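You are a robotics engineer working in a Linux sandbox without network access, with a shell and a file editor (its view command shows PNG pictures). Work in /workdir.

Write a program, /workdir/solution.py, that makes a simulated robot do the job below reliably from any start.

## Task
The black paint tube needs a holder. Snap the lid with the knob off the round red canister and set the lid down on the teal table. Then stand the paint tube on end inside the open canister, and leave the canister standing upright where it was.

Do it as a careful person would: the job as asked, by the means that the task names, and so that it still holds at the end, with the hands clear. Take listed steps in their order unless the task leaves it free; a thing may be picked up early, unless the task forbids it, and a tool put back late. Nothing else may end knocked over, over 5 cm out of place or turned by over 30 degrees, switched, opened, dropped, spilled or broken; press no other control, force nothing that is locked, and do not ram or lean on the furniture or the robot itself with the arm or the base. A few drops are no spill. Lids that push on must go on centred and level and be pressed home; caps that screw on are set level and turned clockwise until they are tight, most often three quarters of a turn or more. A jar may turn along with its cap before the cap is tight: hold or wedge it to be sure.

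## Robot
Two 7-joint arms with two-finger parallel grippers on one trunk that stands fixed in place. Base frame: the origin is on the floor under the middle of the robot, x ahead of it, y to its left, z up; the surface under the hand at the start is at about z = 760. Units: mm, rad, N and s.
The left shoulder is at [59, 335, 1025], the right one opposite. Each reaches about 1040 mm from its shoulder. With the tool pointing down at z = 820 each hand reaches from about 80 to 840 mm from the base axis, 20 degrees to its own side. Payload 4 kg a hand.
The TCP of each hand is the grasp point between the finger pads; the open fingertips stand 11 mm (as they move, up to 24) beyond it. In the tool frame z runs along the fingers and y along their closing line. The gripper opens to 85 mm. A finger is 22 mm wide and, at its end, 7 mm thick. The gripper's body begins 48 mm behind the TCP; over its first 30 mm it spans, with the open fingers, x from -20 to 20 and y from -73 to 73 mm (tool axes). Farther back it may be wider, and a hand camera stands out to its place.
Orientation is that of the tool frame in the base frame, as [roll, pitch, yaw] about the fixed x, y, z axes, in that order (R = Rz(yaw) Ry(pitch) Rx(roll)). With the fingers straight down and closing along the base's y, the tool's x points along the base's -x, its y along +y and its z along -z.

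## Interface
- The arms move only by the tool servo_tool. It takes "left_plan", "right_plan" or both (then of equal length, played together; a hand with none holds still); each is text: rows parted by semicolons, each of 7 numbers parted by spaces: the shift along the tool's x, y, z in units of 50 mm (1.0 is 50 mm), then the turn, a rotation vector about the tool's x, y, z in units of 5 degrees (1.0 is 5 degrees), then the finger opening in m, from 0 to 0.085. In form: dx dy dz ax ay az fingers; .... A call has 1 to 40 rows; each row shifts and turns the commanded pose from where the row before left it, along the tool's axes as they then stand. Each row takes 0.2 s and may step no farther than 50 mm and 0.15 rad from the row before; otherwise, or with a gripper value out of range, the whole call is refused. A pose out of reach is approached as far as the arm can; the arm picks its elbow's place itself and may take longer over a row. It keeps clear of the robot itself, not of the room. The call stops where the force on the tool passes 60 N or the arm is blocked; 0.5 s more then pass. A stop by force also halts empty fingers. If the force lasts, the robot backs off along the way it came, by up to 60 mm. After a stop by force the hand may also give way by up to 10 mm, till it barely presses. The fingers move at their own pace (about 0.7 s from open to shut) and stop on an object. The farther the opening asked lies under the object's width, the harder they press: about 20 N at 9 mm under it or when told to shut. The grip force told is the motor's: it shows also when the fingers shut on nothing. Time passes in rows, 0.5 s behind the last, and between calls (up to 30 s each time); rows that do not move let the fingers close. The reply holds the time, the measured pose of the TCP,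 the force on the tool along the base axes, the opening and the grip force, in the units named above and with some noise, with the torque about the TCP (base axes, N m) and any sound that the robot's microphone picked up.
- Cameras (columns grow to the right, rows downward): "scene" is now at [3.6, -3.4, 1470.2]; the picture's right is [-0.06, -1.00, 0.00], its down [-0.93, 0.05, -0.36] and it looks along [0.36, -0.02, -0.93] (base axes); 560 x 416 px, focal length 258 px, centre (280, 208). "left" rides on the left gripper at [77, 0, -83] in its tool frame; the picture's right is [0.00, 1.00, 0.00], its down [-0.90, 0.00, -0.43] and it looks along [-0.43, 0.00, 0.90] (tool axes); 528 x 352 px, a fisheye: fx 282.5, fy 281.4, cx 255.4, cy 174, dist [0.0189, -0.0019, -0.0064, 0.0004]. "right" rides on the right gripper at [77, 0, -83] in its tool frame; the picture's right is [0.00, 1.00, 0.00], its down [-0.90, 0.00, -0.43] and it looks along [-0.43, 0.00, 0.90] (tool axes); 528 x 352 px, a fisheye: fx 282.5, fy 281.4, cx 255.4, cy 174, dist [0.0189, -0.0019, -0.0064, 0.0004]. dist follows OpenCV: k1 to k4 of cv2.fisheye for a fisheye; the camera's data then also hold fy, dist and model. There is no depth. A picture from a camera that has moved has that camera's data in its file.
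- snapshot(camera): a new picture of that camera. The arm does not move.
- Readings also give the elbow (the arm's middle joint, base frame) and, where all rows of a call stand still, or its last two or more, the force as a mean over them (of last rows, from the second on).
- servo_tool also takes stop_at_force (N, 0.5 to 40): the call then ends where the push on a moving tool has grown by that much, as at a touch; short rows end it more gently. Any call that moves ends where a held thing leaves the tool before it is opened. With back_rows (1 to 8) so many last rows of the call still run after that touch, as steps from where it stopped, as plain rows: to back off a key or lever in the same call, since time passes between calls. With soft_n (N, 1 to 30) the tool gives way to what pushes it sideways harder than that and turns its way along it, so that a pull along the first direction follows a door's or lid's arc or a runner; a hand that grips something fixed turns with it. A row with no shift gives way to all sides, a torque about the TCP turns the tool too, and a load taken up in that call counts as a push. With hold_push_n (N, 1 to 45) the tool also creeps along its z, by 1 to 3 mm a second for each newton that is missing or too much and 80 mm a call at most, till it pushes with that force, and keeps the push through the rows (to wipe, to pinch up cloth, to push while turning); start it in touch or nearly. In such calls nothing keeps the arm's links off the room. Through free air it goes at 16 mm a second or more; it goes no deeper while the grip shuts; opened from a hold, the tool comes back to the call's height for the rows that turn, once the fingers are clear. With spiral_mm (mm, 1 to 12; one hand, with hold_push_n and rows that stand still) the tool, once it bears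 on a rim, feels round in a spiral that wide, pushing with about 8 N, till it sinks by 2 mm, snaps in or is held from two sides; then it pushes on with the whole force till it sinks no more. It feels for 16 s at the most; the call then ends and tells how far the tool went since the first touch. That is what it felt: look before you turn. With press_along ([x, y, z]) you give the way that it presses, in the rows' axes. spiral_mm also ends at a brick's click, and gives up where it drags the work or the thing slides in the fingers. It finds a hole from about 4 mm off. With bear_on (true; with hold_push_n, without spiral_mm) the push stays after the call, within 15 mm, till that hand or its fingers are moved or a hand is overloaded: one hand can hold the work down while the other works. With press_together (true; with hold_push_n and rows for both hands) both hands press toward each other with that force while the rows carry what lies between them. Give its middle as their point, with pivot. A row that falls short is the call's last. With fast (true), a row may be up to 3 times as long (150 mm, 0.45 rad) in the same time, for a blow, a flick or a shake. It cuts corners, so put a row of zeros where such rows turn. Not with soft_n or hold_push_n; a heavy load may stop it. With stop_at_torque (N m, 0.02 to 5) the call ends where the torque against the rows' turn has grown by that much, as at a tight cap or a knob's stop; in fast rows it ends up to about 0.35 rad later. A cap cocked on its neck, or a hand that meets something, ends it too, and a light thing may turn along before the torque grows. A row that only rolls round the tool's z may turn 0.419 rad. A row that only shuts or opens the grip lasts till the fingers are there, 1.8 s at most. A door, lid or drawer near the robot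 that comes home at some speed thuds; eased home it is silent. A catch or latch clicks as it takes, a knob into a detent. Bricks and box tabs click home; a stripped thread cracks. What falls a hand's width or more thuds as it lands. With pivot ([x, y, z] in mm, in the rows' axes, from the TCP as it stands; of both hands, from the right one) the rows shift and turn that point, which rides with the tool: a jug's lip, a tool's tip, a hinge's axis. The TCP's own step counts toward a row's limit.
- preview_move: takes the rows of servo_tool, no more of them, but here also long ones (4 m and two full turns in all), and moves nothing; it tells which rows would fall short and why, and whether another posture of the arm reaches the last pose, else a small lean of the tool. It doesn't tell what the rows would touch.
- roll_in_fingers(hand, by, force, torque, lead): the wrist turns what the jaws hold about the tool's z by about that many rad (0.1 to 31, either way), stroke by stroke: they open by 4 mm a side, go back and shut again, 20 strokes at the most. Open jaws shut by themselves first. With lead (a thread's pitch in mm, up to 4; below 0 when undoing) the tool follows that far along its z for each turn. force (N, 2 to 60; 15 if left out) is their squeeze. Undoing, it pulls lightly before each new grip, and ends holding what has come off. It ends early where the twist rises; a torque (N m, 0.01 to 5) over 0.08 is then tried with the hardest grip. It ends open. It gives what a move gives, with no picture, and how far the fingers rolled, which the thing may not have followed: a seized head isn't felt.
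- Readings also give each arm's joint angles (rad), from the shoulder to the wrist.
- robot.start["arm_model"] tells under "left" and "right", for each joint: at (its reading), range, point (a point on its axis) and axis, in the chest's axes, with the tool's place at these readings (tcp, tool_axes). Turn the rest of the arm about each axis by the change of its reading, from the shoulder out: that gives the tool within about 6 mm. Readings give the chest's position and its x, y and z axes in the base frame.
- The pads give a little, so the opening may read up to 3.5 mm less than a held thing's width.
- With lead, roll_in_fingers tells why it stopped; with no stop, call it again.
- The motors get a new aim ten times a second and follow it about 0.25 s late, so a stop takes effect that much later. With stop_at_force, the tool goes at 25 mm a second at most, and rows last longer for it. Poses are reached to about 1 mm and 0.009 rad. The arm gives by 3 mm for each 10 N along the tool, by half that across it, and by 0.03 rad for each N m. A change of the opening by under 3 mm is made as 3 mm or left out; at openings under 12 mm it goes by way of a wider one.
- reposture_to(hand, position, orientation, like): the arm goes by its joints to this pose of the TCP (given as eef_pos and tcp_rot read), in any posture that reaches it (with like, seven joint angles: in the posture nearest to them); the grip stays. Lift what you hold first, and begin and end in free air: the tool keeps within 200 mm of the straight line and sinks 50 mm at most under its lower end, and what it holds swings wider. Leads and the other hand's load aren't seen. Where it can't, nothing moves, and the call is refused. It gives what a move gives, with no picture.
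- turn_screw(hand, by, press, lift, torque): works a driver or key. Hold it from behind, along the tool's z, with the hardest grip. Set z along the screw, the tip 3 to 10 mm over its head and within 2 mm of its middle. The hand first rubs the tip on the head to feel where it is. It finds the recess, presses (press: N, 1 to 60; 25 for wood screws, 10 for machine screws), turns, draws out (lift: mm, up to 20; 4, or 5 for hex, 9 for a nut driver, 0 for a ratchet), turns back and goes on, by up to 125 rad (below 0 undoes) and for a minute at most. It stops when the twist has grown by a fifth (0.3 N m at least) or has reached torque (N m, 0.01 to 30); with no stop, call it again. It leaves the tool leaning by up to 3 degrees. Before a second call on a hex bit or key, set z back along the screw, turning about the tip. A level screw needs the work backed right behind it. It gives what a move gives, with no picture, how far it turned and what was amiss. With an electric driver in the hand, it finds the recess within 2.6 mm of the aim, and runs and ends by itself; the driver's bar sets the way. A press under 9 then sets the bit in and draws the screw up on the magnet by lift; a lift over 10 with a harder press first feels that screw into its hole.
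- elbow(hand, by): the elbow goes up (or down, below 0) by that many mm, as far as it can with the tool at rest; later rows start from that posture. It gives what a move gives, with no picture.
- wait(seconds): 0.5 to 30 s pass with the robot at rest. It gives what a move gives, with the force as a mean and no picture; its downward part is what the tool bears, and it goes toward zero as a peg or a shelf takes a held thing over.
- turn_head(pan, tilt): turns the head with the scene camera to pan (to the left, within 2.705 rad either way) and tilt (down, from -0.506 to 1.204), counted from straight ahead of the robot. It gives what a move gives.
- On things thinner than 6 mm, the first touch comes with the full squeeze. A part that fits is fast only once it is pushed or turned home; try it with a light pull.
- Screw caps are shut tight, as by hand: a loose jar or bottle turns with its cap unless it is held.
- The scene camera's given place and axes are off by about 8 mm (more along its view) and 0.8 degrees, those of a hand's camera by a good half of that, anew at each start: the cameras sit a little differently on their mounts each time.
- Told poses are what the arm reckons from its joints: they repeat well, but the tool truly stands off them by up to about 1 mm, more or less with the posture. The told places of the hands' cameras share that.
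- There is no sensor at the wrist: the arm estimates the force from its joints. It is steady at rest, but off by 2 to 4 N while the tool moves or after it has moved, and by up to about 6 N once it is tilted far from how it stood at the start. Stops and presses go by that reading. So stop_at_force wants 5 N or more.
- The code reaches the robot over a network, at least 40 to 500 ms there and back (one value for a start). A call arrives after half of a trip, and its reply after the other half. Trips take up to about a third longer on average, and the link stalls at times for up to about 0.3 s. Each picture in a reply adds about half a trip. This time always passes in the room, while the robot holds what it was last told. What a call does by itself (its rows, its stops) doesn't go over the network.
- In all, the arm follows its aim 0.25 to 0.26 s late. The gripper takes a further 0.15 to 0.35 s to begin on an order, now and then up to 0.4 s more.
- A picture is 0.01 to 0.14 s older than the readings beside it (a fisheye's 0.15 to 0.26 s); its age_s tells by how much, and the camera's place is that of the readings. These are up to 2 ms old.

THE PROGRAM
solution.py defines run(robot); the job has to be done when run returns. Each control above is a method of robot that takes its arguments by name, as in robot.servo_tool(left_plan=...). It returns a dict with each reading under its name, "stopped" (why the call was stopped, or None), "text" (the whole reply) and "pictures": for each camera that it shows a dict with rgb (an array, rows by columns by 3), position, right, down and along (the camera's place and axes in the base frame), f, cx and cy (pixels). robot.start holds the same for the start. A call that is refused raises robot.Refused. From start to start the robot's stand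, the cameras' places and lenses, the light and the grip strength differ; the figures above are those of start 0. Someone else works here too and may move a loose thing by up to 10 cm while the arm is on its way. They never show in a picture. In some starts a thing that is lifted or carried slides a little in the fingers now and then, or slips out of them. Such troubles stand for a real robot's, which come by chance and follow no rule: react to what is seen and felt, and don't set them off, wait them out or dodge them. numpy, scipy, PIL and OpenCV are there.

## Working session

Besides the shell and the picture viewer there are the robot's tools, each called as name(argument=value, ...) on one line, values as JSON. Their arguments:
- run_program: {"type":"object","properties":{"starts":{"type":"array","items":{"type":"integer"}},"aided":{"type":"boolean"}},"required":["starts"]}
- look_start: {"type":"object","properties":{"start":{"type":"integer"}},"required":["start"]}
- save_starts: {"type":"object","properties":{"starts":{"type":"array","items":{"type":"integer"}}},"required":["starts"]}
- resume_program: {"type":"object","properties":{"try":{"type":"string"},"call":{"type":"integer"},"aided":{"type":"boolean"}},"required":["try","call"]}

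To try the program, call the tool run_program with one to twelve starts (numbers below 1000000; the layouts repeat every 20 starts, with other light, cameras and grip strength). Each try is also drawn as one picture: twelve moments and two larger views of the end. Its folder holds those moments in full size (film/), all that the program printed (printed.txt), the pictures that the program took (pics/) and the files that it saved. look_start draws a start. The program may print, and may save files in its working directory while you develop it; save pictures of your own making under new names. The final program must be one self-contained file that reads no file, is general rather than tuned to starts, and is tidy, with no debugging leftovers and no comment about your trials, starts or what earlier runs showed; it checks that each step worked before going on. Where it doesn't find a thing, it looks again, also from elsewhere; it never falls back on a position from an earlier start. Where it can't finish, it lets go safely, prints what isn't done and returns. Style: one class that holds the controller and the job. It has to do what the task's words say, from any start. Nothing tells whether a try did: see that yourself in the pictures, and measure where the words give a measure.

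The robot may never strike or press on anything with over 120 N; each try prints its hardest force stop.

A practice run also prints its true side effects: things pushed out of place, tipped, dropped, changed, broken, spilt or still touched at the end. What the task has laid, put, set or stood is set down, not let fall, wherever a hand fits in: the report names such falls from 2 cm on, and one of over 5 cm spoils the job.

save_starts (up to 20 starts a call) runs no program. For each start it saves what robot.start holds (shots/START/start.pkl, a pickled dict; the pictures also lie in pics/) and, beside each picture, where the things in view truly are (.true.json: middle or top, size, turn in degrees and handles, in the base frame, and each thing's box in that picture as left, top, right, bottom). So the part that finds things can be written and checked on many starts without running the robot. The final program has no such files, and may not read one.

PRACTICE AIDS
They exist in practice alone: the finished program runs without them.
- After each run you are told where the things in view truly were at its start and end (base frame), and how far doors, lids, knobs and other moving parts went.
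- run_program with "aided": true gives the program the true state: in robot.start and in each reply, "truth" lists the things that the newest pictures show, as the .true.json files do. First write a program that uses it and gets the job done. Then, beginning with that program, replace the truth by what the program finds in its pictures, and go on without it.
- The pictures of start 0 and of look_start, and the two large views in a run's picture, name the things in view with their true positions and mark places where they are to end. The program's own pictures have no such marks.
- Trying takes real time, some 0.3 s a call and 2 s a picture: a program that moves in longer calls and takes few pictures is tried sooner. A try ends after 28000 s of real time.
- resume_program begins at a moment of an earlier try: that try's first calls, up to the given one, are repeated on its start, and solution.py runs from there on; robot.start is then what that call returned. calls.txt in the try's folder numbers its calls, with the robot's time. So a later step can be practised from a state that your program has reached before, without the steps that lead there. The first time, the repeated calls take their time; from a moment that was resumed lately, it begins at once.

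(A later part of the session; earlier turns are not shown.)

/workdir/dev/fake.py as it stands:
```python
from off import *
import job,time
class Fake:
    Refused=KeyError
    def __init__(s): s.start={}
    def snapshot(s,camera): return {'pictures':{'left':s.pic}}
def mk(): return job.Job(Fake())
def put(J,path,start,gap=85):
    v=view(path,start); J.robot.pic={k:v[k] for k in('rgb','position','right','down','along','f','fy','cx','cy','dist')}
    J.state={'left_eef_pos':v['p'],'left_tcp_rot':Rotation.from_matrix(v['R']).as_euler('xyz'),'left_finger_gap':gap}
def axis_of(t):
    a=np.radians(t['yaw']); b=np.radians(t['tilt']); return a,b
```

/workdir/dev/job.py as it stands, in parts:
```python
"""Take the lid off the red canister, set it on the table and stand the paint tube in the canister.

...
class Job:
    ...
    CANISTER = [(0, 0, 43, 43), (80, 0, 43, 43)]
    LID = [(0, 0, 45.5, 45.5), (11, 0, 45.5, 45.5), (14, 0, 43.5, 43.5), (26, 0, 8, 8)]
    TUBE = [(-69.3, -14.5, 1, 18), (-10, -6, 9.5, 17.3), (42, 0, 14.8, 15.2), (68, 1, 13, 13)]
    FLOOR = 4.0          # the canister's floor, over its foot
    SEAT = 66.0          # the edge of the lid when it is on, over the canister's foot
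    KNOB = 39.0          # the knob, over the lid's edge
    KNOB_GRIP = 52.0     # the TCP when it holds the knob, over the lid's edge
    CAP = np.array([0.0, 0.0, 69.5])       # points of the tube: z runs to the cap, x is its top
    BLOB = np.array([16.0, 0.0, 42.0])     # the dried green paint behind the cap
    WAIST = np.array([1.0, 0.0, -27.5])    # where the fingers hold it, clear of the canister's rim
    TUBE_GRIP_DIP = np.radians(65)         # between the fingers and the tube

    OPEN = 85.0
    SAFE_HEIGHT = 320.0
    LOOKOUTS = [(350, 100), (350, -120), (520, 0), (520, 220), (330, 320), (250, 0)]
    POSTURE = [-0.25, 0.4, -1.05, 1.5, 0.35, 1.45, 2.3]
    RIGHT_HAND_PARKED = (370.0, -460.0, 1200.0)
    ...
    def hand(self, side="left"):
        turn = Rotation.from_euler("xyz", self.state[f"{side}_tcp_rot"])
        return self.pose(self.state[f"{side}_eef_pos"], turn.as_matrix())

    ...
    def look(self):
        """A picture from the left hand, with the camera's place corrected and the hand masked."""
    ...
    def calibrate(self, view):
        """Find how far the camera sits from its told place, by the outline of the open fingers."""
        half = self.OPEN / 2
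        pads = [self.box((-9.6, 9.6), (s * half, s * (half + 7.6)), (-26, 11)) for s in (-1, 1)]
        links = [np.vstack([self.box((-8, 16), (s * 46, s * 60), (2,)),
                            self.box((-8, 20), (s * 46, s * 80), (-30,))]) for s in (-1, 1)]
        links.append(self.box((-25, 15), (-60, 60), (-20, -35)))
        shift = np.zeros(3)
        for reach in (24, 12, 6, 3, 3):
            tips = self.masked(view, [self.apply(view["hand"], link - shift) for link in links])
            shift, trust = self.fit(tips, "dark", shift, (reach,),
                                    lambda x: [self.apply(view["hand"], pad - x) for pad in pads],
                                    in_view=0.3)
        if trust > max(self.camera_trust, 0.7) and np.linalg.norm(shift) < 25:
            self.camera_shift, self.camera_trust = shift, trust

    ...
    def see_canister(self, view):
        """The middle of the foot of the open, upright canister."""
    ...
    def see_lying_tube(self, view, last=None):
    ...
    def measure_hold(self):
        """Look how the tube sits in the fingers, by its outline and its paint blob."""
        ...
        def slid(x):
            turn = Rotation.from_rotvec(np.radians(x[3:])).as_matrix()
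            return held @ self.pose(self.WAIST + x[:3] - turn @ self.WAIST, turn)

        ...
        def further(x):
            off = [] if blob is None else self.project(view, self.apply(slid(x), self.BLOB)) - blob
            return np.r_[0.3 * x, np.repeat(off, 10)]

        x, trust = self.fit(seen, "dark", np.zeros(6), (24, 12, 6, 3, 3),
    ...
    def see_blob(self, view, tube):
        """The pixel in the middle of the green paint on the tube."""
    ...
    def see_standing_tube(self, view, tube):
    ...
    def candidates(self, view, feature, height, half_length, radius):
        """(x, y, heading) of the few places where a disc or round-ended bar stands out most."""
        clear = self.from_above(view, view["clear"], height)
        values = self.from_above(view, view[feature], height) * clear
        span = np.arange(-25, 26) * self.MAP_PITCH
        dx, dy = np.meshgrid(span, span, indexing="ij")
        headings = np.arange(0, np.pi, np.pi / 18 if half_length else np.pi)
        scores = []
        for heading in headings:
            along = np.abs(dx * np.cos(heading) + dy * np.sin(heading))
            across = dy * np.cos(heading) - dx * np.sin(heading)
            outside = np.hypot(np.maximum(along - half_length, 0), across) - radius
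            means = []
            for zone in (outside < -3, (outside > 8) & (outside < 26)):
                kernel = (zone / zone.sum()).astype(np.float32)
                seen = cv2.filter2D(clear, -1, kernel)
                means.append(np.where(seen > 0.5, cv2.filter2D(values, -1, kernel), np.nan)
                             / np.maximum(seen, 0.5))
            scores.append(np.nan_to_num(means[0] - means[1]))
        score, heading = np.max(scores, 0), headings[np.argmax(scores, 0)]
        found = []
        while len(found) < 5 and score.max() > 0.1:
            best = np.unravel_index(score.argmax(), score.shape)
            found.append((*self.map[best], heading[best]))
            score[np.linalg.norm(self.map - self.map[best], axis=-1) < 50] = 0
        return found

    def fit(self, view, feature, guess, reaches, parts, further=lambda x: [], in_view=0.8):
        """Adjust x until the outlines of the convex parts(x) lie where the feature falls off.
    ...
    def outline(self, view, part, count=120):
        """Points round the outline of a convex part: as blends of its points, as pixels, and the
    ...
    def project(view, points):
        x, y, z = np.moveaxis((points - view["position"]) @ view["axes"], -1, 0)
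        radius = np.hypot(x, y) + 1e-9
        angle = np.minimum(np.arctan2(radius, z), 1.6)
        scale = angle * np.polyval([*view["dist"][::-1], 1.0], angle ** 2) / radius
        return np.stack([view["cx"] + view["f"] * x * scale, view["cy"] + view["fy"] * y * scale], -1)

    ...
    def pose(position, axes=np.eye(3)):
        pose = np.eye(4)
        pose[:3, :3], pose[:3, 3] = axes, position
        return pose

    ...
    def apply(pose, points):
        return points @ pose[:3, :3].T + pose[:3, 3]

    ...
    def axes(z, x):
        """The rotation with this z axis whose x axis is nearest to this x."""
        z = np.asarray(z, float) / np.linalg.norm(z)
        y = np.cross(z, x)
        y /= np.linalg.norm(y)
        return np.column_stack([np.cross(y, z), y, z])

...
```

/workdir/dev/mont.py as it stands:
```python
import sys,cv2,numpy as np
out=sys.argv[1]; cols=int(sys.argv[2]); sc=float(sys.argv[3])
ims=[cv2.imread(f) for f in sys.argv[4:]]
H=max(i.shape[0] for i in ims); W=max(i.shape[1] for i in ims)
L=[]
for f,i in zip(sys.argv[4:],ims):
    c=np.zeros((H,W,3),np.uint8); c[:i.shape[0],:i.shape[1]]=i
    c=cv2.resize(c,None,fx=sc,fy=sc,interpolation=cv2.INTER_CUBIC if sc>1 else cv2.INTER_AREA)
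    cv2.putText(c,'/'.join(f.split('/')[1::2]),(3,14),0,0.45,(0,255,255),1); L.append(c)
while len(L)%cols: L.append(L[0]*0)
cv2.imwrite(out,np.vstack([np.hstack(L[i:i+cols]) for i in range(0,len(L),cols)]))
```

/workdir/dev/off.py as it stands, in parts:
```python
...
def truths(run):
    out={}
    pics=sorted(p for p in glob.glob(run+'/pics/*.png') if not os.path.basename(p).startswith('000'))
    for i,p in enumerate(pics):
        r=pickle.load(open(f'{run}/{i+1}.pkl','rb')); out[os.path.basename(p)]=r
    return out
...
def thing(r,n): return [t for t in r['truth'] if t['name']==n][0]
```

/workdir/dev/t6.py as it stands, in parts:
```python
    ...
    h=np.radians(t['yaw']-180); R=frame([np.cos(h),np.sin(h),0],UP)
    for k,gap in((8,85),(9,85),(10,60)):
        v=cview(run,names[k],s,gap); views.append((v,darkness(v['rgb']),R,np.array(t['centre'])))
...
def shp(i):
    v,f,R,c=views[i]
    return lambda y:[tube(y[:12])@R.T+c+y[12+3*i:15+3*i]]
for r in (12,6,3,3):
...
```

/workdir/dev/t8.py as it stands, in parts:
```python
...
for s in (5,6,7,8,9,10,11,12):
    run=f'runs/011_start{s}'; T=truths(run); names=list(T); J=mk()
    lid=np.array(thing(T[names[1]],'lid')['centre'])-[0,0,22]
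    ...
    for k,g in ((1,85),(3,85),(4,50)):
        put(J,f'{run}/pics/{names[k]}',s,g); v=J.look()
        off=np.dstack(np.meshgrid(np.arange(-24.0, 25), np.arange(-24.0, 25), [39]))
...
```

```bash
cd /workdir && sed -i 's/                                    in_view=0.3)$/                                    in_view=0.2)/' dev/job.py && grep -n "in_view=0" dev/job.py && cat > dev/t9.py <<'EOF'
from fake import *
ims=[]
for s,k in ((6,8),(7,8),(9,8),(11,8),(11,1),(8,1)):
    run=f'runs/011_start{s}'; T=truths(run); names=list(T); J=mk(); tb=thing(T[names[1]],'paint tube')
    put(J,f'{run}/pics/{names[1]}',s); J.look()
    put(J,f'{run}/pics/{names[k]}',s); v=J.look()
    lying=lambda x:J.pose([x[0], x[1], 775],J.axes([np.cos(x[2]), np.sin(x[2]), 0], UP))
    print(s,k,tb['centre'],np.array(J.candidates(v,'dark',10,52,17)).round(1).tolist())
    g=[*tb['centre'][:2],np.radians(-20)]
    x,tr=J.fit(v,'dark',g,(12,6,3,3),lambda x:[J.apply(lying(x),J.tube_model)]); print('   ',x-g,tr)
    uv=J.outline(v,J.apply(lying(x),J.tube_model))[1]; c=uv.mean(0).astype(int)
    im=cv2.resize(v['rgb'][...,::-1],None,fx=3,fy=3,interpolation=cv2.INTER_CUBIC)
    for u in uv: cv2.circle(im,np.round(u*3+1).astype(int).tolist(),1,(0,255,255),-1)
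    ims.append(im[:600,max(c[0]*3-140,0):][:,:280])
cv2.imwrite('v/m.png',np.hstack(ims))
EOF
python3 dev/t9.py
```

```text
341:                                    in_view=0.2)
399:                                    in_view=0.7 if self.hold is None else 0.3)
457:                            lambda x: [self.apply(slid(x), self.tube_model)], further, in_view=0.4)
526:    def fit(self, view, feature, guess, reaches, parts, further=lambda x: [], in_view=0.8):
6 8 [329.0, -140.0, 775.0] [[728.0, -160.0, 1.4], [728.0, -80.0, 1.7], [736.0, -28.0, 1.0], [732.0, -212.0, 1.9], [816.0, 472.0, 0.9]]
    [-0.  0. -0.] 0.9083333333333333
7 8 [279.0, -140.0, 775.0] [[176.0, -224.0, 1.6], [828.0, 544.0, 0.3], [176.0, -32.0, 1.6], [176.0, -276.0, 1.6], [176.0, -328.0, 1.4]]
    [-0.  -2.1 -0. ] 0.9083333333333333
9 8 [379.0, -140.0, 775.0] [[776.0, -104.0, 1.7], [776.0, -164.0, 1.2], [780.0, -220.0, 2.1], [780.0, -52.0, 1.0], [820.0, 356.0, 0.5]]
    [ 1.3 -0.2  0. ] 0.9166666666666666
11 8 [279.0, -140.0, 775.0] [[180.0, -204.0, 1.6], [180.0, -104.0, 1.6], [176.0, -52.0, 1.6], [180.0, -256.0, 1.6], [848.0, 544.0, 0.0]]
    [ 0.8 -0.8 -0. ] 0.925
11 1 [279.0, -140.0, 775.0] [[284.0, -140.0, 2.8], [232.0, -120.0, 2.6], [760.0, 264.0, 1.7], [304.0, 312.0, 1.9], [748.0, 328.0, 1.7]]
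    [-0.1  1.3  0.1] 0.6082474226804123
8 1 [329.0, -190.0, 775.0] [[348.0, 280.0, 1.9], [228.0, -120.0, 1.6], [336.0, -184.0, 2.8], [224.0, -172.0, 1.6], [804.0, 236.0, 1.6]]
    [1.9 7.3 0. ] 0.7916666666666666
```

View /workdir/v/m.png

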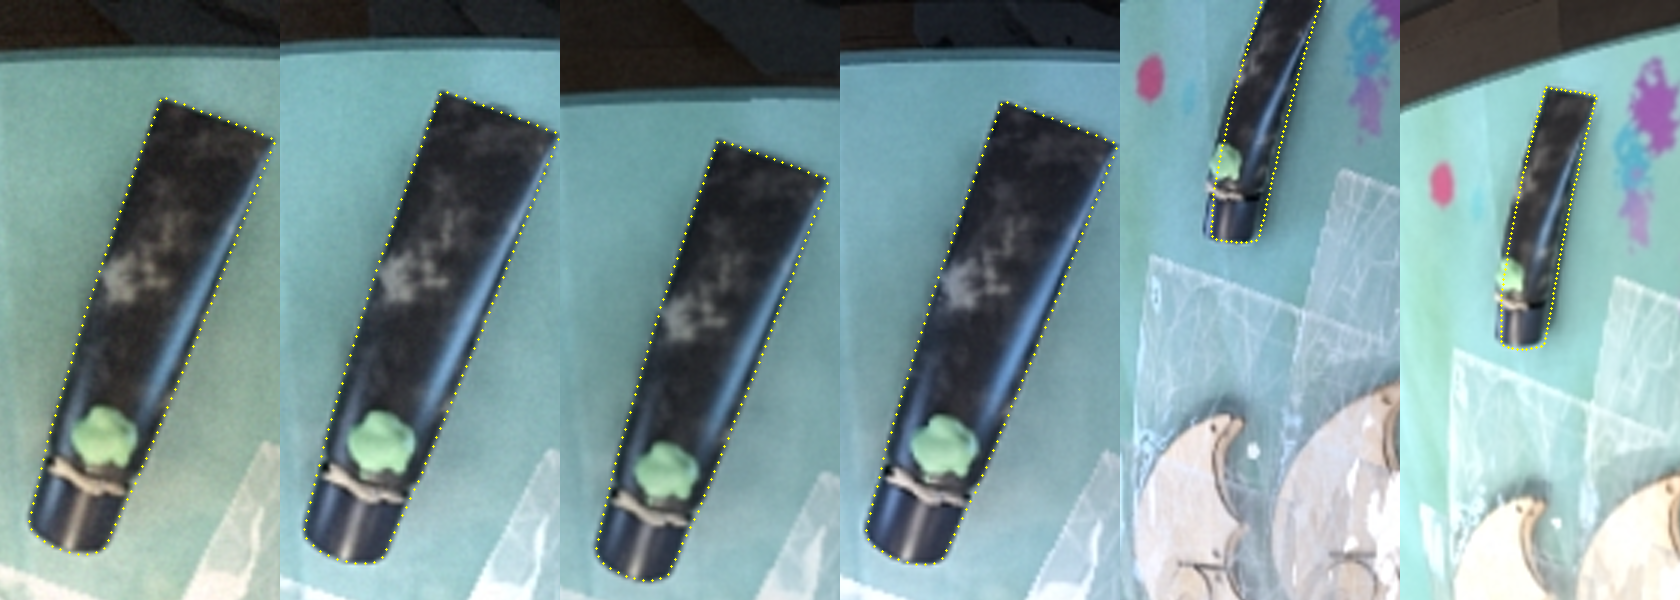

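```bash
cd /workdir && sed -e 's/^def tube(p).*/def tube(p): return np.vstack([ring(p[0],p[1],1,p[2]),ring(-25,p[3],p[4],p[5]),ring(15,p[6],p[7],p[8]),ring(46,p[12],p[13],p[14]),ring(p[9],p[10],p[11],p[11])])/' -e 's/^P0=.*/P0=np.array([-69.3,-14.5,18, -7,8.5,17.5, -2,13,16, 68,1,13, 0,15,15])/' -e 's/12+3\*i:15+3\*i/15+3*i:18+3*i/g; s/\[:12\]/[:15]/g; s/\[12:\]/[15:]/g' -e 's/for k,gap in((8,85)/for k,gap in((2,85),(3,85),(8,85)/' -e 's/^print(x\[15:\].*//' -e 's/y\[15:\]\*2/y[15:]*1.5/' dev/t6.py > dev/t6b.py && python3 dev/t6b.py
```

```text
[-69.2 -14.9  17.7  -7.    8.3  17.1  -3.4  11.9  16.7  68.6   0.4  12.6  -5.2  14.   15.6] 0.7407098121085595
[-69.1 -15.2  17.8  -7.6   9.   17.3  -3.1  11.5  16.6  68.4   0.5  12.9  -5.1  17.5  15.4] 0.8363445378151261
[-69.  -15.3  18.   -8.1   9.7  17.5  -2.1  12.9  16.4  68.3   0.7  13.   -7.   14.6  15.7] 0.8993430811612629
[-69.  -15.4  18.1  -7.9   9.7  17.4  -1.9  10.2  16.4  68.3   0.4  13.1  -5.8  17.3  15.4] 0.9018651971174226
```

```bash
cd /workdir && python3 - <<'EOF'
s=open('dev/job.py').read()
s=s.replace('''            means = []
            for zone in (outside < -3, (outside > 8) & (outside < 26)):
                kernel = (zone / zone.sum()).astype(np.float32)
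                seen = cv2.filter2D(clear, -1, kernel)
                means.append(np.where(seen > 0.5, cv2.filter2D(values, -1, kernel), np.nan)
                             / np.maximum(seen, 0.5))
            scores.append(np.nan_to_num(means[0] - means[1]))
''','''            ring, means = (outside > 8) & (outside < 26), []
            for zone in (outside < -3, ring & (across > 0), ring & (across < 0)):
                kernel = (zone / zone.sum()).astype(np.float32)
                seen = cv2.filter2D(clear, -1, kernel)
                means.append(cv2.filter2D(values, -1, kernel) / np.where(seen > 0.5, seen, np.nan))
            scores.append(np.nan_to_num(means[0] - np.maximum(means[1], means[2])))
''')
open('dev/job.py','w').write(s)
EOF
python3 dev/t7.py | grep tube
cat > dev/t10.py <<'EOF'
from fake import *
def lean(J,v):
    z=(v['hand']@J.hold)[:3,2]; return z
for s in range(5,13):
    run=f'runs/011_start{s}'; T=truths(run); names=list(T); J=mk(); tb=thing(T[names[1]],'paint tube')
    put(J,f'{run}/pics/{names[1]}',s); J.look()
    put(J,f'{run}/pics/{names[10]}',s,60); v=J.look()
    h=np.radians(-20); tube=J.see_lying_tube(v,J.pose(tb['centre'],J.axes([np.cos(h),np.sin(h),0],UP)))
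    J.hold=np.linalg.inv(J.hand())@tube; o=[]
    can=np.array(thing(T[names[1]],'canister')['centre'])-[0,0,40]; J.canister=can+[2,-2,0]
    for k in (11,12,13,14,16,18):
        put(J,f'{run}/pics/{names[k]}',s,35.5); h0=J.hold; v=J.measure_hold(); t=thing(T[names[k]],'paint tube')
        P=v['hand']@J.hold; z=-P[:3,2]; b=J.see_blob(v,P)
        if k<13: o.append(f"[{np.degrees(np.arcsin(z[2])):.1f} /{t['tilt']}]")
        else:
            a=abs(90-t['tilt']); y=np.radians(t['yaw'])
            o.append(f"[{np.degrees(z[0]):.1f},{np.degrees(z[1]):.1f} /{a*np.cos(y):.0f},{a*np.sin(y):.0f}]")
        o[-1]+=('X' if h0 is J.hold else '')+('b' if b is None else '')
        if k==14: c=J.see_canister(v); o.append('can '+('None' if c is None else str((c-can)[:2])))
        if k==18: o.append(str(P[:3,3]-t['centre']))
    J.hold=None; put(J,f'{run}/pics/{names[19]}',s,60); v=J.look(); S=J.see_standing_tube(v,P); t=thing(T[names[19]],'paint tube'); c=J.see_canister(v)
    print(s,*o,'| stand',None if S is None else (np.degrees(-S[:2,2]),S[:3,3]-t['centre']),t['tilt'],None if c is None else c-can)
EOF
python3 dev/t10.py
```

```text
   tube [ 1.1  0.6 -0.1] [-0.4 -1.  -0.3] can [-0.9 -2.7  0. ] lid None [-0.7  0.8 -0.4] [-0.   0.7 -0.1] 4.3
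   tube [2.1 2.3 1.4] [-0.   0.  -0.3] can [-0.6 -2.   0. ] lid None [ 1.3  1.  -0.2] [ 0.1  1.7 -0. ] 3.5
   tube [-0.7  2.8  2.2] [-0.  -2.1 -0.5] can [ 0.1 -2.3  0. ] lid None [-0.5  0.2 -1.1] [-1.   1.7 -0.6] 4.5
   tube [1.9 7.3 2.1] [1.5 2.  0.1] can [-0.3  3.3  0. ] lid None [ 1.   2.4 -0.1] [2.2 0.3 0.2] 4.0
   tube [ 2.4  2.2 -0. ] [ 1.3 -0.2  0. ] can [0.7 1.6 0. ] lid None [-0.1  0.7  0.1] [-0.2  0.9  0.1] 3.9
   tube [-3.5  1.9 -0. ] [-2.1 -0.7 -0.5] can [-1.3 -0.6  0. ] lid None [-1.6  0.  -0.7] [-1.1 -0.3 -0.5] 4.6
   tube None [ 0.8 -0.8 -0.3] can [ 0.4 -1.6  0. ] lid None [ 0.4  0.2 -0.6] [-0.2  0.2 -0.2] 4.9
   tube [-0.6  1.6 -0. ] [-0.3  0.7 -0.2] can [-0.2  1.8  0. ] lid None [-0.3  0.4 -0.3] [ 0.5 -0.2 -0.3] 4.4
5 [2.7 /1] [3.1 /1] [-1.2,3.0 /0,-1] [0.0,3.1 /0,-0] can [ 1.2 -1.8] [1.7,3.3 /1,-1] [1.7,3.6 /0,-1] [ 0.3 -4.7  0.3] | stand (array([0.4, 5.1]), array([ 0.5, -5.6,  1.2])) 90 [ 0.9 -3.8  0. ]
6 [4.9 /2] [8.4 /6] [1.0,11.1 /0,8] [0.6,10.9 /0,8] can [-0.9 -2.7] [-4.1,11.2 /-0,8] [-3.7,11.4 /-0,8] [ 1.5 -5.1  0.1] | stand (array([-3.7,  0.3]), array([-0. ,  3.8,  3.5])) 90 [-0.8 -5.5  0. ]
7 [2.7 /1] [2.9 /1] [0.9,5.8 /0,3] [-1.2,5.6 /0,2] can [-0.8 -1.1] [0.8,6.1 /-0,3] [0.2,7.0 /-1,4] [-1.2 -5.4  1.8] | stand (array([-0.5,  3.6]), array([-1.9, -3. ,  3.2])) 90 [-1.4 -4.6  0. ]
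8 [3.4 /0] [3.2 /1] [-0.5,3.4 /1,-1] [1.8,3.5 /0,-1] can [-0.5 -1.5] [2.1,3.9 /0,-1] [2.1,4.1 /0,-1] [-0.6 -4.8  0.6] | stand (array([0.9, 5.1]), array([ 0.4, -5.4,  1.5])) 90 [-0.5 -3.6  0. ]
9 [3.1 /1] [3.1 /1] [-0.4,3.1 /-0,-0] [0.1,2.7 /0,-1] can [-0.9 -1. ] [-4.2,3.0 /0,-1] [-4.5,3.9 /-0,-0] [ 3.2 -5.9  0.8] | stand (array([0.7, 5.4]), array([-1.4, -5.2,  1.9])) 90 [-1.1 -3.7  0. ]
10 [0.9 /1] [2.3 /1] [1.0,5.2 /-0,1] [1.4,5.4 /0,2] can [-1.2 -2.7] [1.6,5.1 /0,1] [1.7,5.7 /0,1] [-2.  -5.9  1.9] | stand (array([0.2, 3.9]), array([-0.8, -4.4,  3.1])) 90 [-0.8 -4.5  0. ]
11 [-1.4 /3]b [-0.9 /3]b [0.9,3.7 /-0,-0] [1.3,3.7 /-0,-0] can [-2.3 -1.1] [1.0,3.8 /-0,-0] [1.1,4.0 /-0,-0] [-3.3 -5.3  0.4] | stand (array([0.5, 5.9]), array([-2.9, -5. ,  1.2])) 90 [-3.  -3.9  0. ]
12 [2.1 /0] [3.3 /1] [-0.7,3.5 /0,-0] [-0.3,3.4 /0,-0] can [-0.5 -1.6] [1.0,3.5 /0,-1] [1.1,4.1 /0,-1] [-0.8 -5.1 -0.1] | stand (array([0.2, 5.7]), array([-0.2, -6.2,  0.7])) 90 [-0.1 -3.4  0. ]
```

```bash
cd /workdir && python3 - <<'EOF'
s=open('dev/job.py').read()
s=s.replace('''            off = [] if blob is None else self.project(view, self.apply(slid(x), self.BLOB)) - blob
            return np.r_[0.3 * x, np.repeat(off, 10)]
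''','''            off = 0 if blob is None else self.project(view, self.apply(slid(x), self.BLOB))[1] - blob[1]
            return np.r_[0.3 * x, [off] * 20]
''')
open('dev/job.py','w').write(s)
EOF
cat > dev/t11.py <<'EOF'
from fake import *
import sys
for B in ([16,0,42],[16,0,37],[16,0,33],[19,0,38]):
  job.Job.BLOB=np.array(B,float); E=[];H=[]
  for s in range(5,13):
    run=f'runs/011_start{s}'; T=truths(run); names=list(T); J=mk(); tb=thing(T[names[1]],'paint tube')
    put(J,f'{run}/pics/{names[1]}',s); J.look()
    put(J,f'{run}/pics/{names[10]}',s,60)
    h=np.radians(-20); tube=J.pose(tb['centre'],J.axes([np.cos(h),np.sin(h),0],UP))
    J.hold=np.linalg.inv(J.hand())@tube; e=[]
    for k in (13,14,16,18):
        put(J,f'{run}/pics/{names[k]}',s,35.5); h0=J.hold; v=J.measure_hold(); t=thing(T[names[k]],'paint tube')
        P=v['hand']@J.hold; z=-P[:3,2]; a=abs(90-t['tilt']); y=np.radians(t['yaw'])
        e.append(np.r_[np.degrees(z[:2])-[a*np.cos(y),a*np.sin(y)],P[:3,3]-t['centre']])
    E.append(e)
  E=np.array(E); print(B,'mean',E.mean((0,1)),'std',E.std((0,1))); print('   ',E[:,:,1].mean(0),E[:,:,1].mean(1),E[:,:,0].mean(1))
EOF
python3 dev/t11.py
```

```text
[16, 0, 42] mean [ 1.1  3.8 -1.2 -4.9  0.8] std [0.4 0.6 1.1 0.6 0.7]
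    [3.6 3.6 4.  4.2] [4.  3.1 3.2 4.6 3.7 4.1 3.8 4.1] [0.9 1.2 0.7 1.6 1.1 1.4 1.1 0.8]
[16, 0, 37] mean [ 0.9  3.3 -1.1 -4.4  0.8] std [0.4 0.6 1.1 0.7 0.7]
    [3.1 3.  3.5 3.7] [3.4 2.8 2.8 4.1 3.1 3.7 3.3 3.5] [0.8 1.1 0.6 1.4 0.9 1.2 0.9 0.6]
[16, 0, 33] mean [ 0.8  2.9 -1.  -3.9  0.8] std [0.4 0.6 1.1 0.7 0.7]
    [2.6 2.6 3.  3.3] [3.  2.5 2.4 3.6 2.5 3.3 2.8 3. ] [0.6 1.  0.5 1.2 0.7 1.  0.7 0.5]
[19, 0, 38] mean [ 1.5  5.3 -1.5 -6.4  0.9] std [0.7 0.6 1.3 0.7 0.7]
    [5.  5.  5.4 5.6] [5.4 4.6 4.6 6.1 5.1 5.6 5.2 5.5] [1.2 1.9 1.3 2.1 0.9 2.  1.8 0.9]
```

```bash
cd /workdir && sed -i 's/BLOB = np.array(\[16.0, 0.0, 42.0\])/BLOB = np.array([10.5, 0.0, 42.0])/' dev/job.py && python3 dev/t10.py && cat > dev/log.py <<'EOF'


class Logged(Job):
    def __init__(s, robot):
        super().__init__(robot)
        s.f=open('log.txt','w'); s.known={}; s.n=0
        np.set_printoptions(precision=1,suppress=True,linewidth=200)
        s.note(robot.start)
    def log(s,*a): print(*a,file=s.f,flush=True)
    def note(s,r):
        for t in r.get('truth',[]):
            if t['name'] in('canister','lid','paint tube'):
                v=np.array(t['centre']+[t['tilt'],t['yaw']]); o=s.known.get(t['name'])
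                if o is None or np.abs(o-v).max()>0.5:
                    s.log('      TRUE',t['name'],v); s.known[t['name']]=v
    def rep(s,what):
        ex=[l[:110] for l in s.state['text'].split('\n') if not l.startswith(('left_','right_','chest','head','clock','left joints','right joints'))]
        s.log(f"t={s.state['clock']:.1f}",what,s.hand()[:3,3],s.hand()[:3,2].round(2).tolist(),'gap',s.state['left_finger_gap'],'q',np.array(s.state['left_joint angles']),ex or '')
        s.note(s.state)
    def play(s,*a,**k):
        r=super().play(*a,**k); s.rep('play'); return r
    def reposture(s,*a,**k):
        try: return super().reposture(*a,**k)
        finally: s.rep('repo')
    def look(s):
        real=s.robot.snapshot
        class P:
            def snapshot(_,**k):
                r=real(**k); s.note(r); return r
        rb=s.robot; s.robot=P()
        try: v=super().look()
        finally: s.robot=rb
        s.n+=1; s.log('   look',s.n,'cal',s.camera_shift,round(s.camera_trust,2)); return v
    def measure_hold(s):
        h=s.hold; v=super().measure_hold(); P=v['hand']@s.hold
        s.log('   hold',P[:3,3],'lean',np.degrees(-P[:3,2]),'FAILED' if h is s.hold else ''); return v
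    def let_go(s):
        s.log('LETGO'); super().let_go()
def _wrap(n):
    def f(s,*a,**k):
        r=getattr(Job,n)(s,*a,**k)
        s.log('  ',n,r if r is None or r.ndim==1 else (r[:3,3],np.degrees(r[:3,2]),round(np.degrees(np.arctan2(r[1,2],r[0,2])),1))); return r
    setattr(Logged,n,f)
for _n in('see_lid','see_canister','see_free_spot','see_lying_tube','see_standing_tube'): _wrap(_n)
def run(robot):
    Logged(robot).run()
EOF
cat > dev/mk.sh <<'EOF'
#!/bin/sh
cd /workdir; cat dev/job.py dev/log.py $* > solution.py; python3 -c "import ast;ast.parse(open('solution.py').read())"
EOF
chmod +x dev/mk.sh; dev/mk.sh
```

```text
5 [-0.6 /1] [-0.2 /1] [0.0,-0.2 /0,-1] [0.8,-0.2 /0,-0] can [ 1.2 -1.9] [0.7,0.1 /1,-1] [0.7,0.4 /0,-1] [ 1.  -1.5  0.3] | stand (array([0.4, 5.1]), array([ 0.5, -5.7,  1.1])) 90 [ 0.9 -3.8  0. ]
6 [3.0 /2] [5.2 /6] [0.1,8.0 /0,8] [0.5,7.8 /0,8] can [-0.9 -2.6] [-0.4,8.0 /-0,8] [-0.1,8.2 /-0,8] [-1.5 -2.1 -0.9] | stand (array([-2.6, -0.3]), array([0.7, 2.1, 1.8])) 90 [-0.8 -5.5  0. ]
7 [-1.9 /1] [-0.6 /1] [-0.3,2.7 /0,3] [-0.4,2.4 /0,2] can [-0.8 -1.1] [-0.4,2.9 /-0,3] [-1.1,3.9 /-1,4] [-0.4 -2.1  1.8] | stand (array([-0.4,  3.5]), array([-1.8, -3.3,  2.9])) 90 [-1.4 -4.6  0. ]
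8 [0.1 /0] [-0.1 /1] [0.7,0.1 /1,-1] [0.9,0.3 /0,-1] can [-0.5 -1.5] [1.0,0.7 /0,-1] [1.0,0.9 /0,-1] [ 0.2 -1.5  0.6] | stand (array([0.9, 5. ]), array([ 0.4, -5.5,  1.3])) 90 [-0.5 -3.6  0. ]
9 [-0.2 /1] [-0.3 /1] [-0.0,-0.2 /-0,-0] [0.5,-0.6 /0,-1] can [-1. -1.] [0.6,-0.3 /0,-1] [0.7,0.6 /-0,-0] [-0.8 -2.7  0.5] | stand (array([0.7, 5.1]), array([-1.4, -5.7,  1.2])) 90 [-1.1 -3.7  0. ]
10 [-2.2 /1] [-0.9 /1] [-0.3,2.0 /-0,1] [0.4,2.1 /0,2] can [-1.2 -2.6] [0.2,2.0 /0,1] [0.3,2.6 /0,1] [-1.  -2.6  1.9] | stand (array([0.2, 3.7]), array([-0.8, -4.6,  2.8])) 90 [-0.8 -4.5  0. ]
11 [-1.4 /3]b [-0.9 /3]b [-0.4,0.5 /-0,-0] [0.1,0.5 /-0,-0] can [-2.3 -1.1] [-0.4,0.6 /-0,-0] [-0.3,0.8 /-0,-0] [-2.3 -2.   0.5] | stand (array([0.5, 5.9]), array([-2.9, -5.2,  1.1])) 90 [-3.  -3.9  0. ]
12 [-1.2 /0] [-0.2 /1] [-0.0,0.2 /0,-0] [0.1,0.1 /0,-0] can [-0.5 -1.6] [0.1,0.2 /0,-1] [0.3,0.8 /0,-1] [-0.2 -1.9 -0.1] | stand (array([0.2, 5.6]), array([-0.2, -6.3,  0.6])) 90 [-0.1 -3.4  0. ]
```

run_program(starts=[13], aided=true)

```text
start 13: the program ran to its end; ended at 397 s after 239 calls; force stops 0; side effects: none; picture: runs/012_start13/film.png
truly, at the start (base frame, mm): canister middle [370.0, 110.0, 800.0], turned 90.0 degrees; paint tube middle [329.0, -140.0, 775.0], turned 160.0 degrees; box lid middle [570.0, 350.0, 857.0], turned 102.0 degrees; lid middle [370.0, 110.0, 848.0], turned 90.0 degrees; stapler arm middle [369.0, 331.0, 801.0], turned to -0.0 degrees (shut 0.0, open 9.0); gift box middle [570.0, 350.0, 808.0], turned 102.0 degrees; stapler middle [370.0, 330.0, 776.0], turned 110.0 degrees; craft kit in cellophane middle [535.0, -81.0, 765.0], turned 66.0 degrees; craft kit in cellophane middle [554.0, -208.0, 768.0], turned 68.0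 degrees; disc sander plug middle [432.0, 600.0, 845.0], turned 90.0 degrees
truly, at the end (base frame, mm): canister middle [370.0, 110.0, 800.0], turned 90.0 degrees; paint tube middle [369.0, 111.0, 833.0], turned -97.0 degrees; oval tin top [370.0, 110.0, 764.0], turned 90.0 degrees; stapler arm middle [369.0, 331.0, 801.0], turned to -0.0 degrees (shut 0.0, open 9.0); stapler middle [370.0, 330.0, 776.0], turned 110.0 degrees; lid middle [543.0, 164.0, 782.0], turned 90.0 degrees; box lid middle [570.0, 350.0, 857.0], turned 102.0 degrees; gift box middle [570.0, 350.0, 808.0], turned 102.0 degrees; paper gift bag middle [462.0, -514.0, 874.0]; paper gift bag middle [558.0, -506.0, 874.0]; paper gift bag middle [484.0, -647.0, 874.0]; craft kit in cellophane middle [535.0, -81.0, 765.0], turned 66.0 degrees; paper gift bag middle [558.0, -639.0, 874.0]; paper gift bag middle [637.0, -508.0, 874.0]; disc sander plug middle [432.0, 600.0, 845.0], turned 90.0 degrees
truly, parts that move: stapler arm turns from 0 (shut) to 9 (open) degrees: -0 at the start, -0 to -0 on the way, -0 at the end
Setback: the paint tube could not be brought down in the canister
Setback: the paint tube could not be brought down in the canister
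Setback: the paint tube could not be brought down in the canister
Done: the lid lies on the table and the paint tube stands in the canister.
```

```bash
cd /workdir && head -90 runs/012_start13/log.txt | cut -c1-210
```

```text
      TRUE canister [370. 110. 800.   0.  90.]
      TRUE paint tube [ 329. -140.  775.    1.  160.]
      TRUE lid [370. 110. 848.   0.  90.]
t=1.2 play [ 480.2  256.4 1069.7] [0.0, -0.0, -1.0] gap 85.1 q [-0.4  0.4 -0.9  1.4  0.3  1.5  2.7] 
t=5.6 play [ 480.2  256.3 1069.7] [0.0, -0.0, -1.0] gap 85.1 q [-0.4  0.4 -0.9  1.4  0.3  1.5  2.7] 
t=6.3 play [ 479.8  256.4 1080.4] [0.0, -0.0, -1.0] gap 85.1 q [-0.4  0.4 -0.9  1.4  0.3  1.5  2.7] 
t=8.5 repo [ 349.4   99.5 1080.2] [0.0, -0.0, -1.0] gap 85.1 q [-0.2  0.3 -1.1  1.6  0.3  1.4  2.2] 
t=9.3 play [ 350.7  101.  1079.9] [0.0, -0.0, -1.0] gap 85.1 q [-0.2  0.3 -1.1  1.6  0.3  1.4  2.2] 
   look 1 cal [4.1 0.3 4.7] 0.99
   see_lid [370. 110. 826.]
t=10.5 play [ 369.4  109.6 1079.6] [-0.01, 0.01, -1.0] gap 85.1 q [-0.2  0.3 -1.1  1.5  0.3  1.5  2.2] 
   look 2 cal [4.1 0.3 4.7] 0.99
   see_free_spot [544. 164.]
t=12.0 play [370.7 109.2 941.7] [-0.0, -0.0, -1.0] gap 85.1 q [-0.1  0.5 -1.   1.9  0.4  1.1  2.1] 
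   look 3 cal [4.1 0.3 4.7] 0.99
   see_lid [370.5 110.2 826. ]
t=13.7 play [370.8 110.7 912.8] [0.0, -0.01, -1.0] gap 50.4 q [-0.1  0.5 -0.9  1.9  0.5  1.   2. ] 
t=15.7 play [370.1 110.5 877.5] [-0.0, 0.0, -1.0] gap 50.4 q [-0.   0.6 -0.9  2.   0.6  0.9  2. ] 
   look 4 cal [4.1 0.3 4.7] 0.99
t=17.6 play [370.2 110.6 877.9] [-0.0, 0.0, -1.0] gap 21.1 q [-0.   0.6 -0.9  2.   0.6  0.9  2. ] 
      TRUE canister [370. 111. 800.   0.  90.]
      TRUE lid [370. 111. 848.   0.  90.]
t=19.3 play [369.8 109.6 909.6] [-0.0, 0.0, -1.0] gap 20.3 q [-0.   0.5 -0.9  1.9  0.5  1.   2. ] ['heard: pop']
      TRUE canister [370. 110. 800.   0.  90.]
      TRUE lid [370. 110. 880.   0.  90.]
t=21.4 play [544.3 165.1 909.4] [-0.0, 0.0, -1.0] gap 20.3 q [-0.1  0.8 -0.8  1.5  0.6  1.2  2.3] 
      TRUE lid [544. 165. 879.   0.  90.]
t=22.2 play [543.5 163.7 887.7] [0.0, 0.0, -1.0] gap 20.3 q [-0.1  0.8 -0.8  1.5  0.6  1.1  2.3] 
      TRUE lid [543. 164. 858.   0.  90.]
t=27.2 play [544.8 164.  811.9] [0.0, -0.01, -1.0] gap 20.3 q [-0.1  0.9 -0.8  1.6  0.7  1.   2.3] ['stopped in row 22 (left hand): the force on the tool changed by as much as was asked; the commanded pose now 
      TRUE lid [544. 164. 782.   0.  90.]
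t=29.8 play [543.5 163.9 811.6] [0.0, -0.01, -1.0] gap 45.1 q [-0.1  0.9 -0.8  1.6  0.7  1.   2.3] 
      TRUE lid [543. 164. 782.   0.  90.]
t=31.4 play [544.4 163.  950.8] [0.0, -0.01, -1.0] gap 45.1 q [-0.1  0.7 -0.9  1.4  0.6  1.3  2.4] 
t=32.8 play [ 544.5  164.4 1079.1] [-0.01, -0.0, -1.0] gap 85.1 q [-0.1  0.6 -0.9  1.1  0.5  1.6  2.5] 
   look 5 cal [4.1 0.3 4.7] 0.99
   see_lid [542.6 164.5 760. ]
t=34.8 play [ 370.2  110.9 1079.5] [0.01, 0.0, -1.0] gap 85.1 q [-0.2  0.3 -1.   1.5  0.3  1.4  2.2] 
   look 6 cal [4.1 0.3 4.7] 0.99
   see_canister [368.2 109.7 760. ]
t=35.9 play [ 350.2  100.2 1079.7] [0.0, 0.0, -1.0] gap 85.1 q [-0.1  0.3 -1.   1.6  0.2  1.4  2.2] 
   look 7 cal [4.1 0.3 4.7] 0.99
   see_lying_tube (array([ 330.7, -140. ,  775. ]), array([ 53.8, -19.7,   0. ]), np.float64(-20.1))
t=39.6 play [ 300.2 -128.8  918.1] [0.39, -0.14, -0.91] gap 85.1 q [ 0.8  0.6 -0.8  1.8  1.   1.   1.4] 
t=40.5 play [ 300.1 -128.8  877.2] [0.4, -0.14, -0.91] gap 85.1 q [ 0.8  0.7 -0.7  1.8  1.1  0.9  1.3] 
   look 8 cal [4.1 0.3 4.7] 0.99
   see_lying_tube (array([ 328.7, -140.5,  775. ]), array([ 53.8, -19.8,   0. ]), np.float64(-20.2))
t=42.9 play [ 297.6 -129.2  832.5] [0.4, -0.15, -0.9] gap 60.0 q [ 0.9  0.7 -0.6  1.9  1.2  0.8  1.2] 
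t=45.6 play [ 297.9 -129.8  786.8] [0.4, -0.15, -0.91] gap 60.0 q [ 0.9  0.8 -0.6  1.9  1.4  0.8  1. ] 
   look 9 cal [4.1 0.3 4.7] 0.99
   see_lying_tube (array([ 329.3, -139.8,  775. ]), array([ 53.8, -19.6,   0. ]), np.float64(-20.1))
t=48.2 play [ 298.  -130.   787.4] [0.4, -0.14, -0.91] gap 35.5 q [ 0.9  0.8 -0.6  1.9  1.4  0.8  1.1] 
      TRUE paint tube [ 329. -141.  775.    1.  161.]
t=49.8 play [ 298.4 -129.6  817.3] [0.39, -0.14, -0.91] gap 35.5 q [ 0.9  0.8 -0.6  1.9  1.3  0.8  1.2] 
      TRUE paint tube [ 330. -140.  805.    1.  161.]
t=51.1 play [ 297.7 -129.3  887.4] [0.4, -0.14, -0.91] gap 35.5 q [ 0.8  0.6 -0.7  1.8  1.1  0.9  1.3] 
      TRUE paint tube [ 329. -140.  875.    1.  161.]
t=57.3 play [368.7   0.  936.9] [-0.01, -0.9, -0.43] gap 35.5 q [-0.6  1.2 -1.3  2.3  0.2  0.   1.3] 
      TRUE paint tube [368. -12. 904.  89. -62.]
   look 10 cal [4.1 0.3 4.7] 0.99
   hold [367.6 -12.6 903.5] lean [ 0.6 -1.1 57.3] 
t=58.2 play [367.2   0.2 964.7] [0.0, -0.9, -0.43] gap 35.5 q [-0.7  1.1 -1.4  2.3  0.1  0.1  1.2] 
      TRUE paint tube [366. -12. 932.  89. -76.]
t=59.8 play [368.5 121.7 965.1] [0.0, -0.9, -0.43] gap 35.5 q [-1.1  1.2 -1.5  2.2  0.2  0.4  1.3] 
      TRUE paint tube [368. 109. 932.  89. -76.]
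      TRUE paint tube [368. 109. 932.  89. -77.]
   look 11 cal [4.1 0.3 4.7] 0.99
   hold [367.5 109.  931.5] lean [ 0.3 -1.2 57.3] 
   see_canister None
t=64.4 play [ 350.3  100.  1080. ] [0.0, 0.0, -1.0] gap 35.5 q [-0.3  0.6 -1.6  1.6  0.6  1.6  1.8] 
      TRUE paint tube [ 375.  101. 1055.   24. -179.]
   look 12 cal [4.1 0.3 4.7] 0.99
   see_canister [369.9 109.4 760. ]
t=69.0 play [ 371.3  120.8 1024.8] [0.01, -0.91, -0.42] gap 35.5 q [-1.1  1.1 -1.6  2.2  0.1  0.5  1.3] 
      TRUE paint tube [371. 108. 992.  90. -83.]
      TRUE paint tube [371. 108. 992.  90. -89.]
   look 13 cal [4.1 0.3 4.7] 0.99
   hold [370.8 107.7 991.4] lean [-0.1 -0.2 57.3] 
t=70.2 play [370.6 119.8 964.9] [0.0, -0.9, -0.43] gap 35.5 q [-1.1  1.2 -1.5  2.2  0.2  0.4  1.3] 
      TRUE paint tube [370. 107. 932.  89. -89.]
t=71.0 play [371.5 121.  965.1] [-0.0, -0.9, -0.43] gap 35.5 q [-1.1  1.2 -1.5  2.2  0.2  0.4  1.4] 
      TRUE paint tube [371. 109. 932.  89. -89.]
   look 14 cal [4.1 0.3 4.7] 0.99
   hold [370.7 108.1 931.5] lean [-0.  -0.9 57.3] 
   see_canister None
t=75.7 play [ 349.3  100.2 1080.2] [-0.0, -0.0, -1.0] gap 35.5 q [-0.3  0.6 -1.6  1.6  0.6  1.6  1.8] 
      TRUE paint tube [ 373.  101. 1055.   25. -179.]
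   look 15 cal [4.1 0.3 4.7] 0.99
   see_canister [369.5 109.7 760. ]
t=80.3 play [ 370.9  122.1 1024.8] [0.01, -0.9, -0.43] gap 35.5 q [-1.1  1.1 -1.6  2.2  0.   0.5  1.3] 
```

```bash
cd /workdir && ls runs/012_start13/pics/*png | sed -n '13,16p;38,60p' | xargs -n1 basename | tr '\n' ' '; python3 dev/mont.py v/m.png 3 1 $(ls runs/012_start13/pics/*png | sed -n '13,15p'); tail -25 runs/012_start13/log.txt | cut -c1-200
```

```text
048_left.png 051_left.png 054_left.png 056_left.png 134_left.png 136_left.png 139_left.png 142_left.png 144_left.png 147_left.png 150_left.png 152_left.png 163_left.png 166_left.png 170_left.png 175_left.png 179_left.png 181_left.png 183_left.png 186_left.png 189_left.png 191_left.png 194_left.png 196_left.png 199_left.png 202_left.png 204_left.png       TRUE paint tube [370. 110. 932.  89. -61.]
      TRUE paint tube [370. 110. 932.  89. -62.]
   look 77 cal [4.1 0.3 4.7] 0.99
   hold [368.9 109.3 931.4] lean [ 0.6 -0.7 57.3] 
   see_canister [368.9 109.  760. ]
t=383.8 play [369.4 120.4 965.8] [0.0, -0.9, -0.43] gap 35.5 q [-1.1  1.3 -1.5  2.2  0.4  0.5  1.1] 
      TRUE paint tube [ 369.  108.  933.   89. -107.]
t=387.8 play [371.  119.8 882.5] [0.01, -0.9, -0.43] gap 35.5 q [-1.   1.4 -1.3  2.3  0.5  0.3  1.2] 
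      TRUE paint tube [ 371.  108.  849.   89. -108.]
      TRUE paint tube [ 371.  108.  849.   89. -107.]
   look 78 cal [4.1 0.3 4.7] 0.99
   hold [370.3 106.9 848.9] lean [ 0.   0.  57.3] 
t=388.8 play [369.3 121.6 876.9] [0.01, -0.89, -0.45] gap 35.5 q [-1.   1.4 -1.3  2.3  0.5  0.3  1.2] 
      TRUE paint tube [ 369.  110.  844.   88. -106.]
t=391.0 play [370.4 120.5 867.5] [0.01, -0.89, -0.45] gap 35.5 q [-1.   1.4 -1.3  2.3  0.5  0.3  1.2] ['stopped in row 8 (left hand): the force on the tool changed by as much as was asked; the command
      TRUE paint tube [370. 109. 834.  88. -93.]
      TRUE paint tube [369. 109. 834.  88. -90.]
   look 79 cal [4.1 0.3 4.7] 0.99
   hold [368.4 107.6 833.5] lean [ 0.3 -0.9 57.3] 
t=393.9 play [369.2 120.3 867.3] [0.01, -0.89, -0.45] gap 59.5 q [-1.   1.4 -1.3  2.3  0.5  0.3  1.2] 
      TRUE paint tube [369. 111. 833.  90. -97.]
t=395.1 play [368.2 192.3 903.1] [0.01, -0.89, -0.45] gap 59.5 q [-1.2  1.4 -1.4  2.2  0.4  0.6  1.3] 
   look 80 cal [4.1 0.3 4.7] 0.99
   see_standing_tube (array([369.2, 108.3, 833.4]), array([ -0.1,  -3.6, -57.2]), np.float64(-92.3))
t=396.8 play [368.7 191.4 973.4] [0.01, -0.89, -0.45] gap 59.5 q [-1.2  1.3 -1.6  2.2  0.3  0.7  1.2] 
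```

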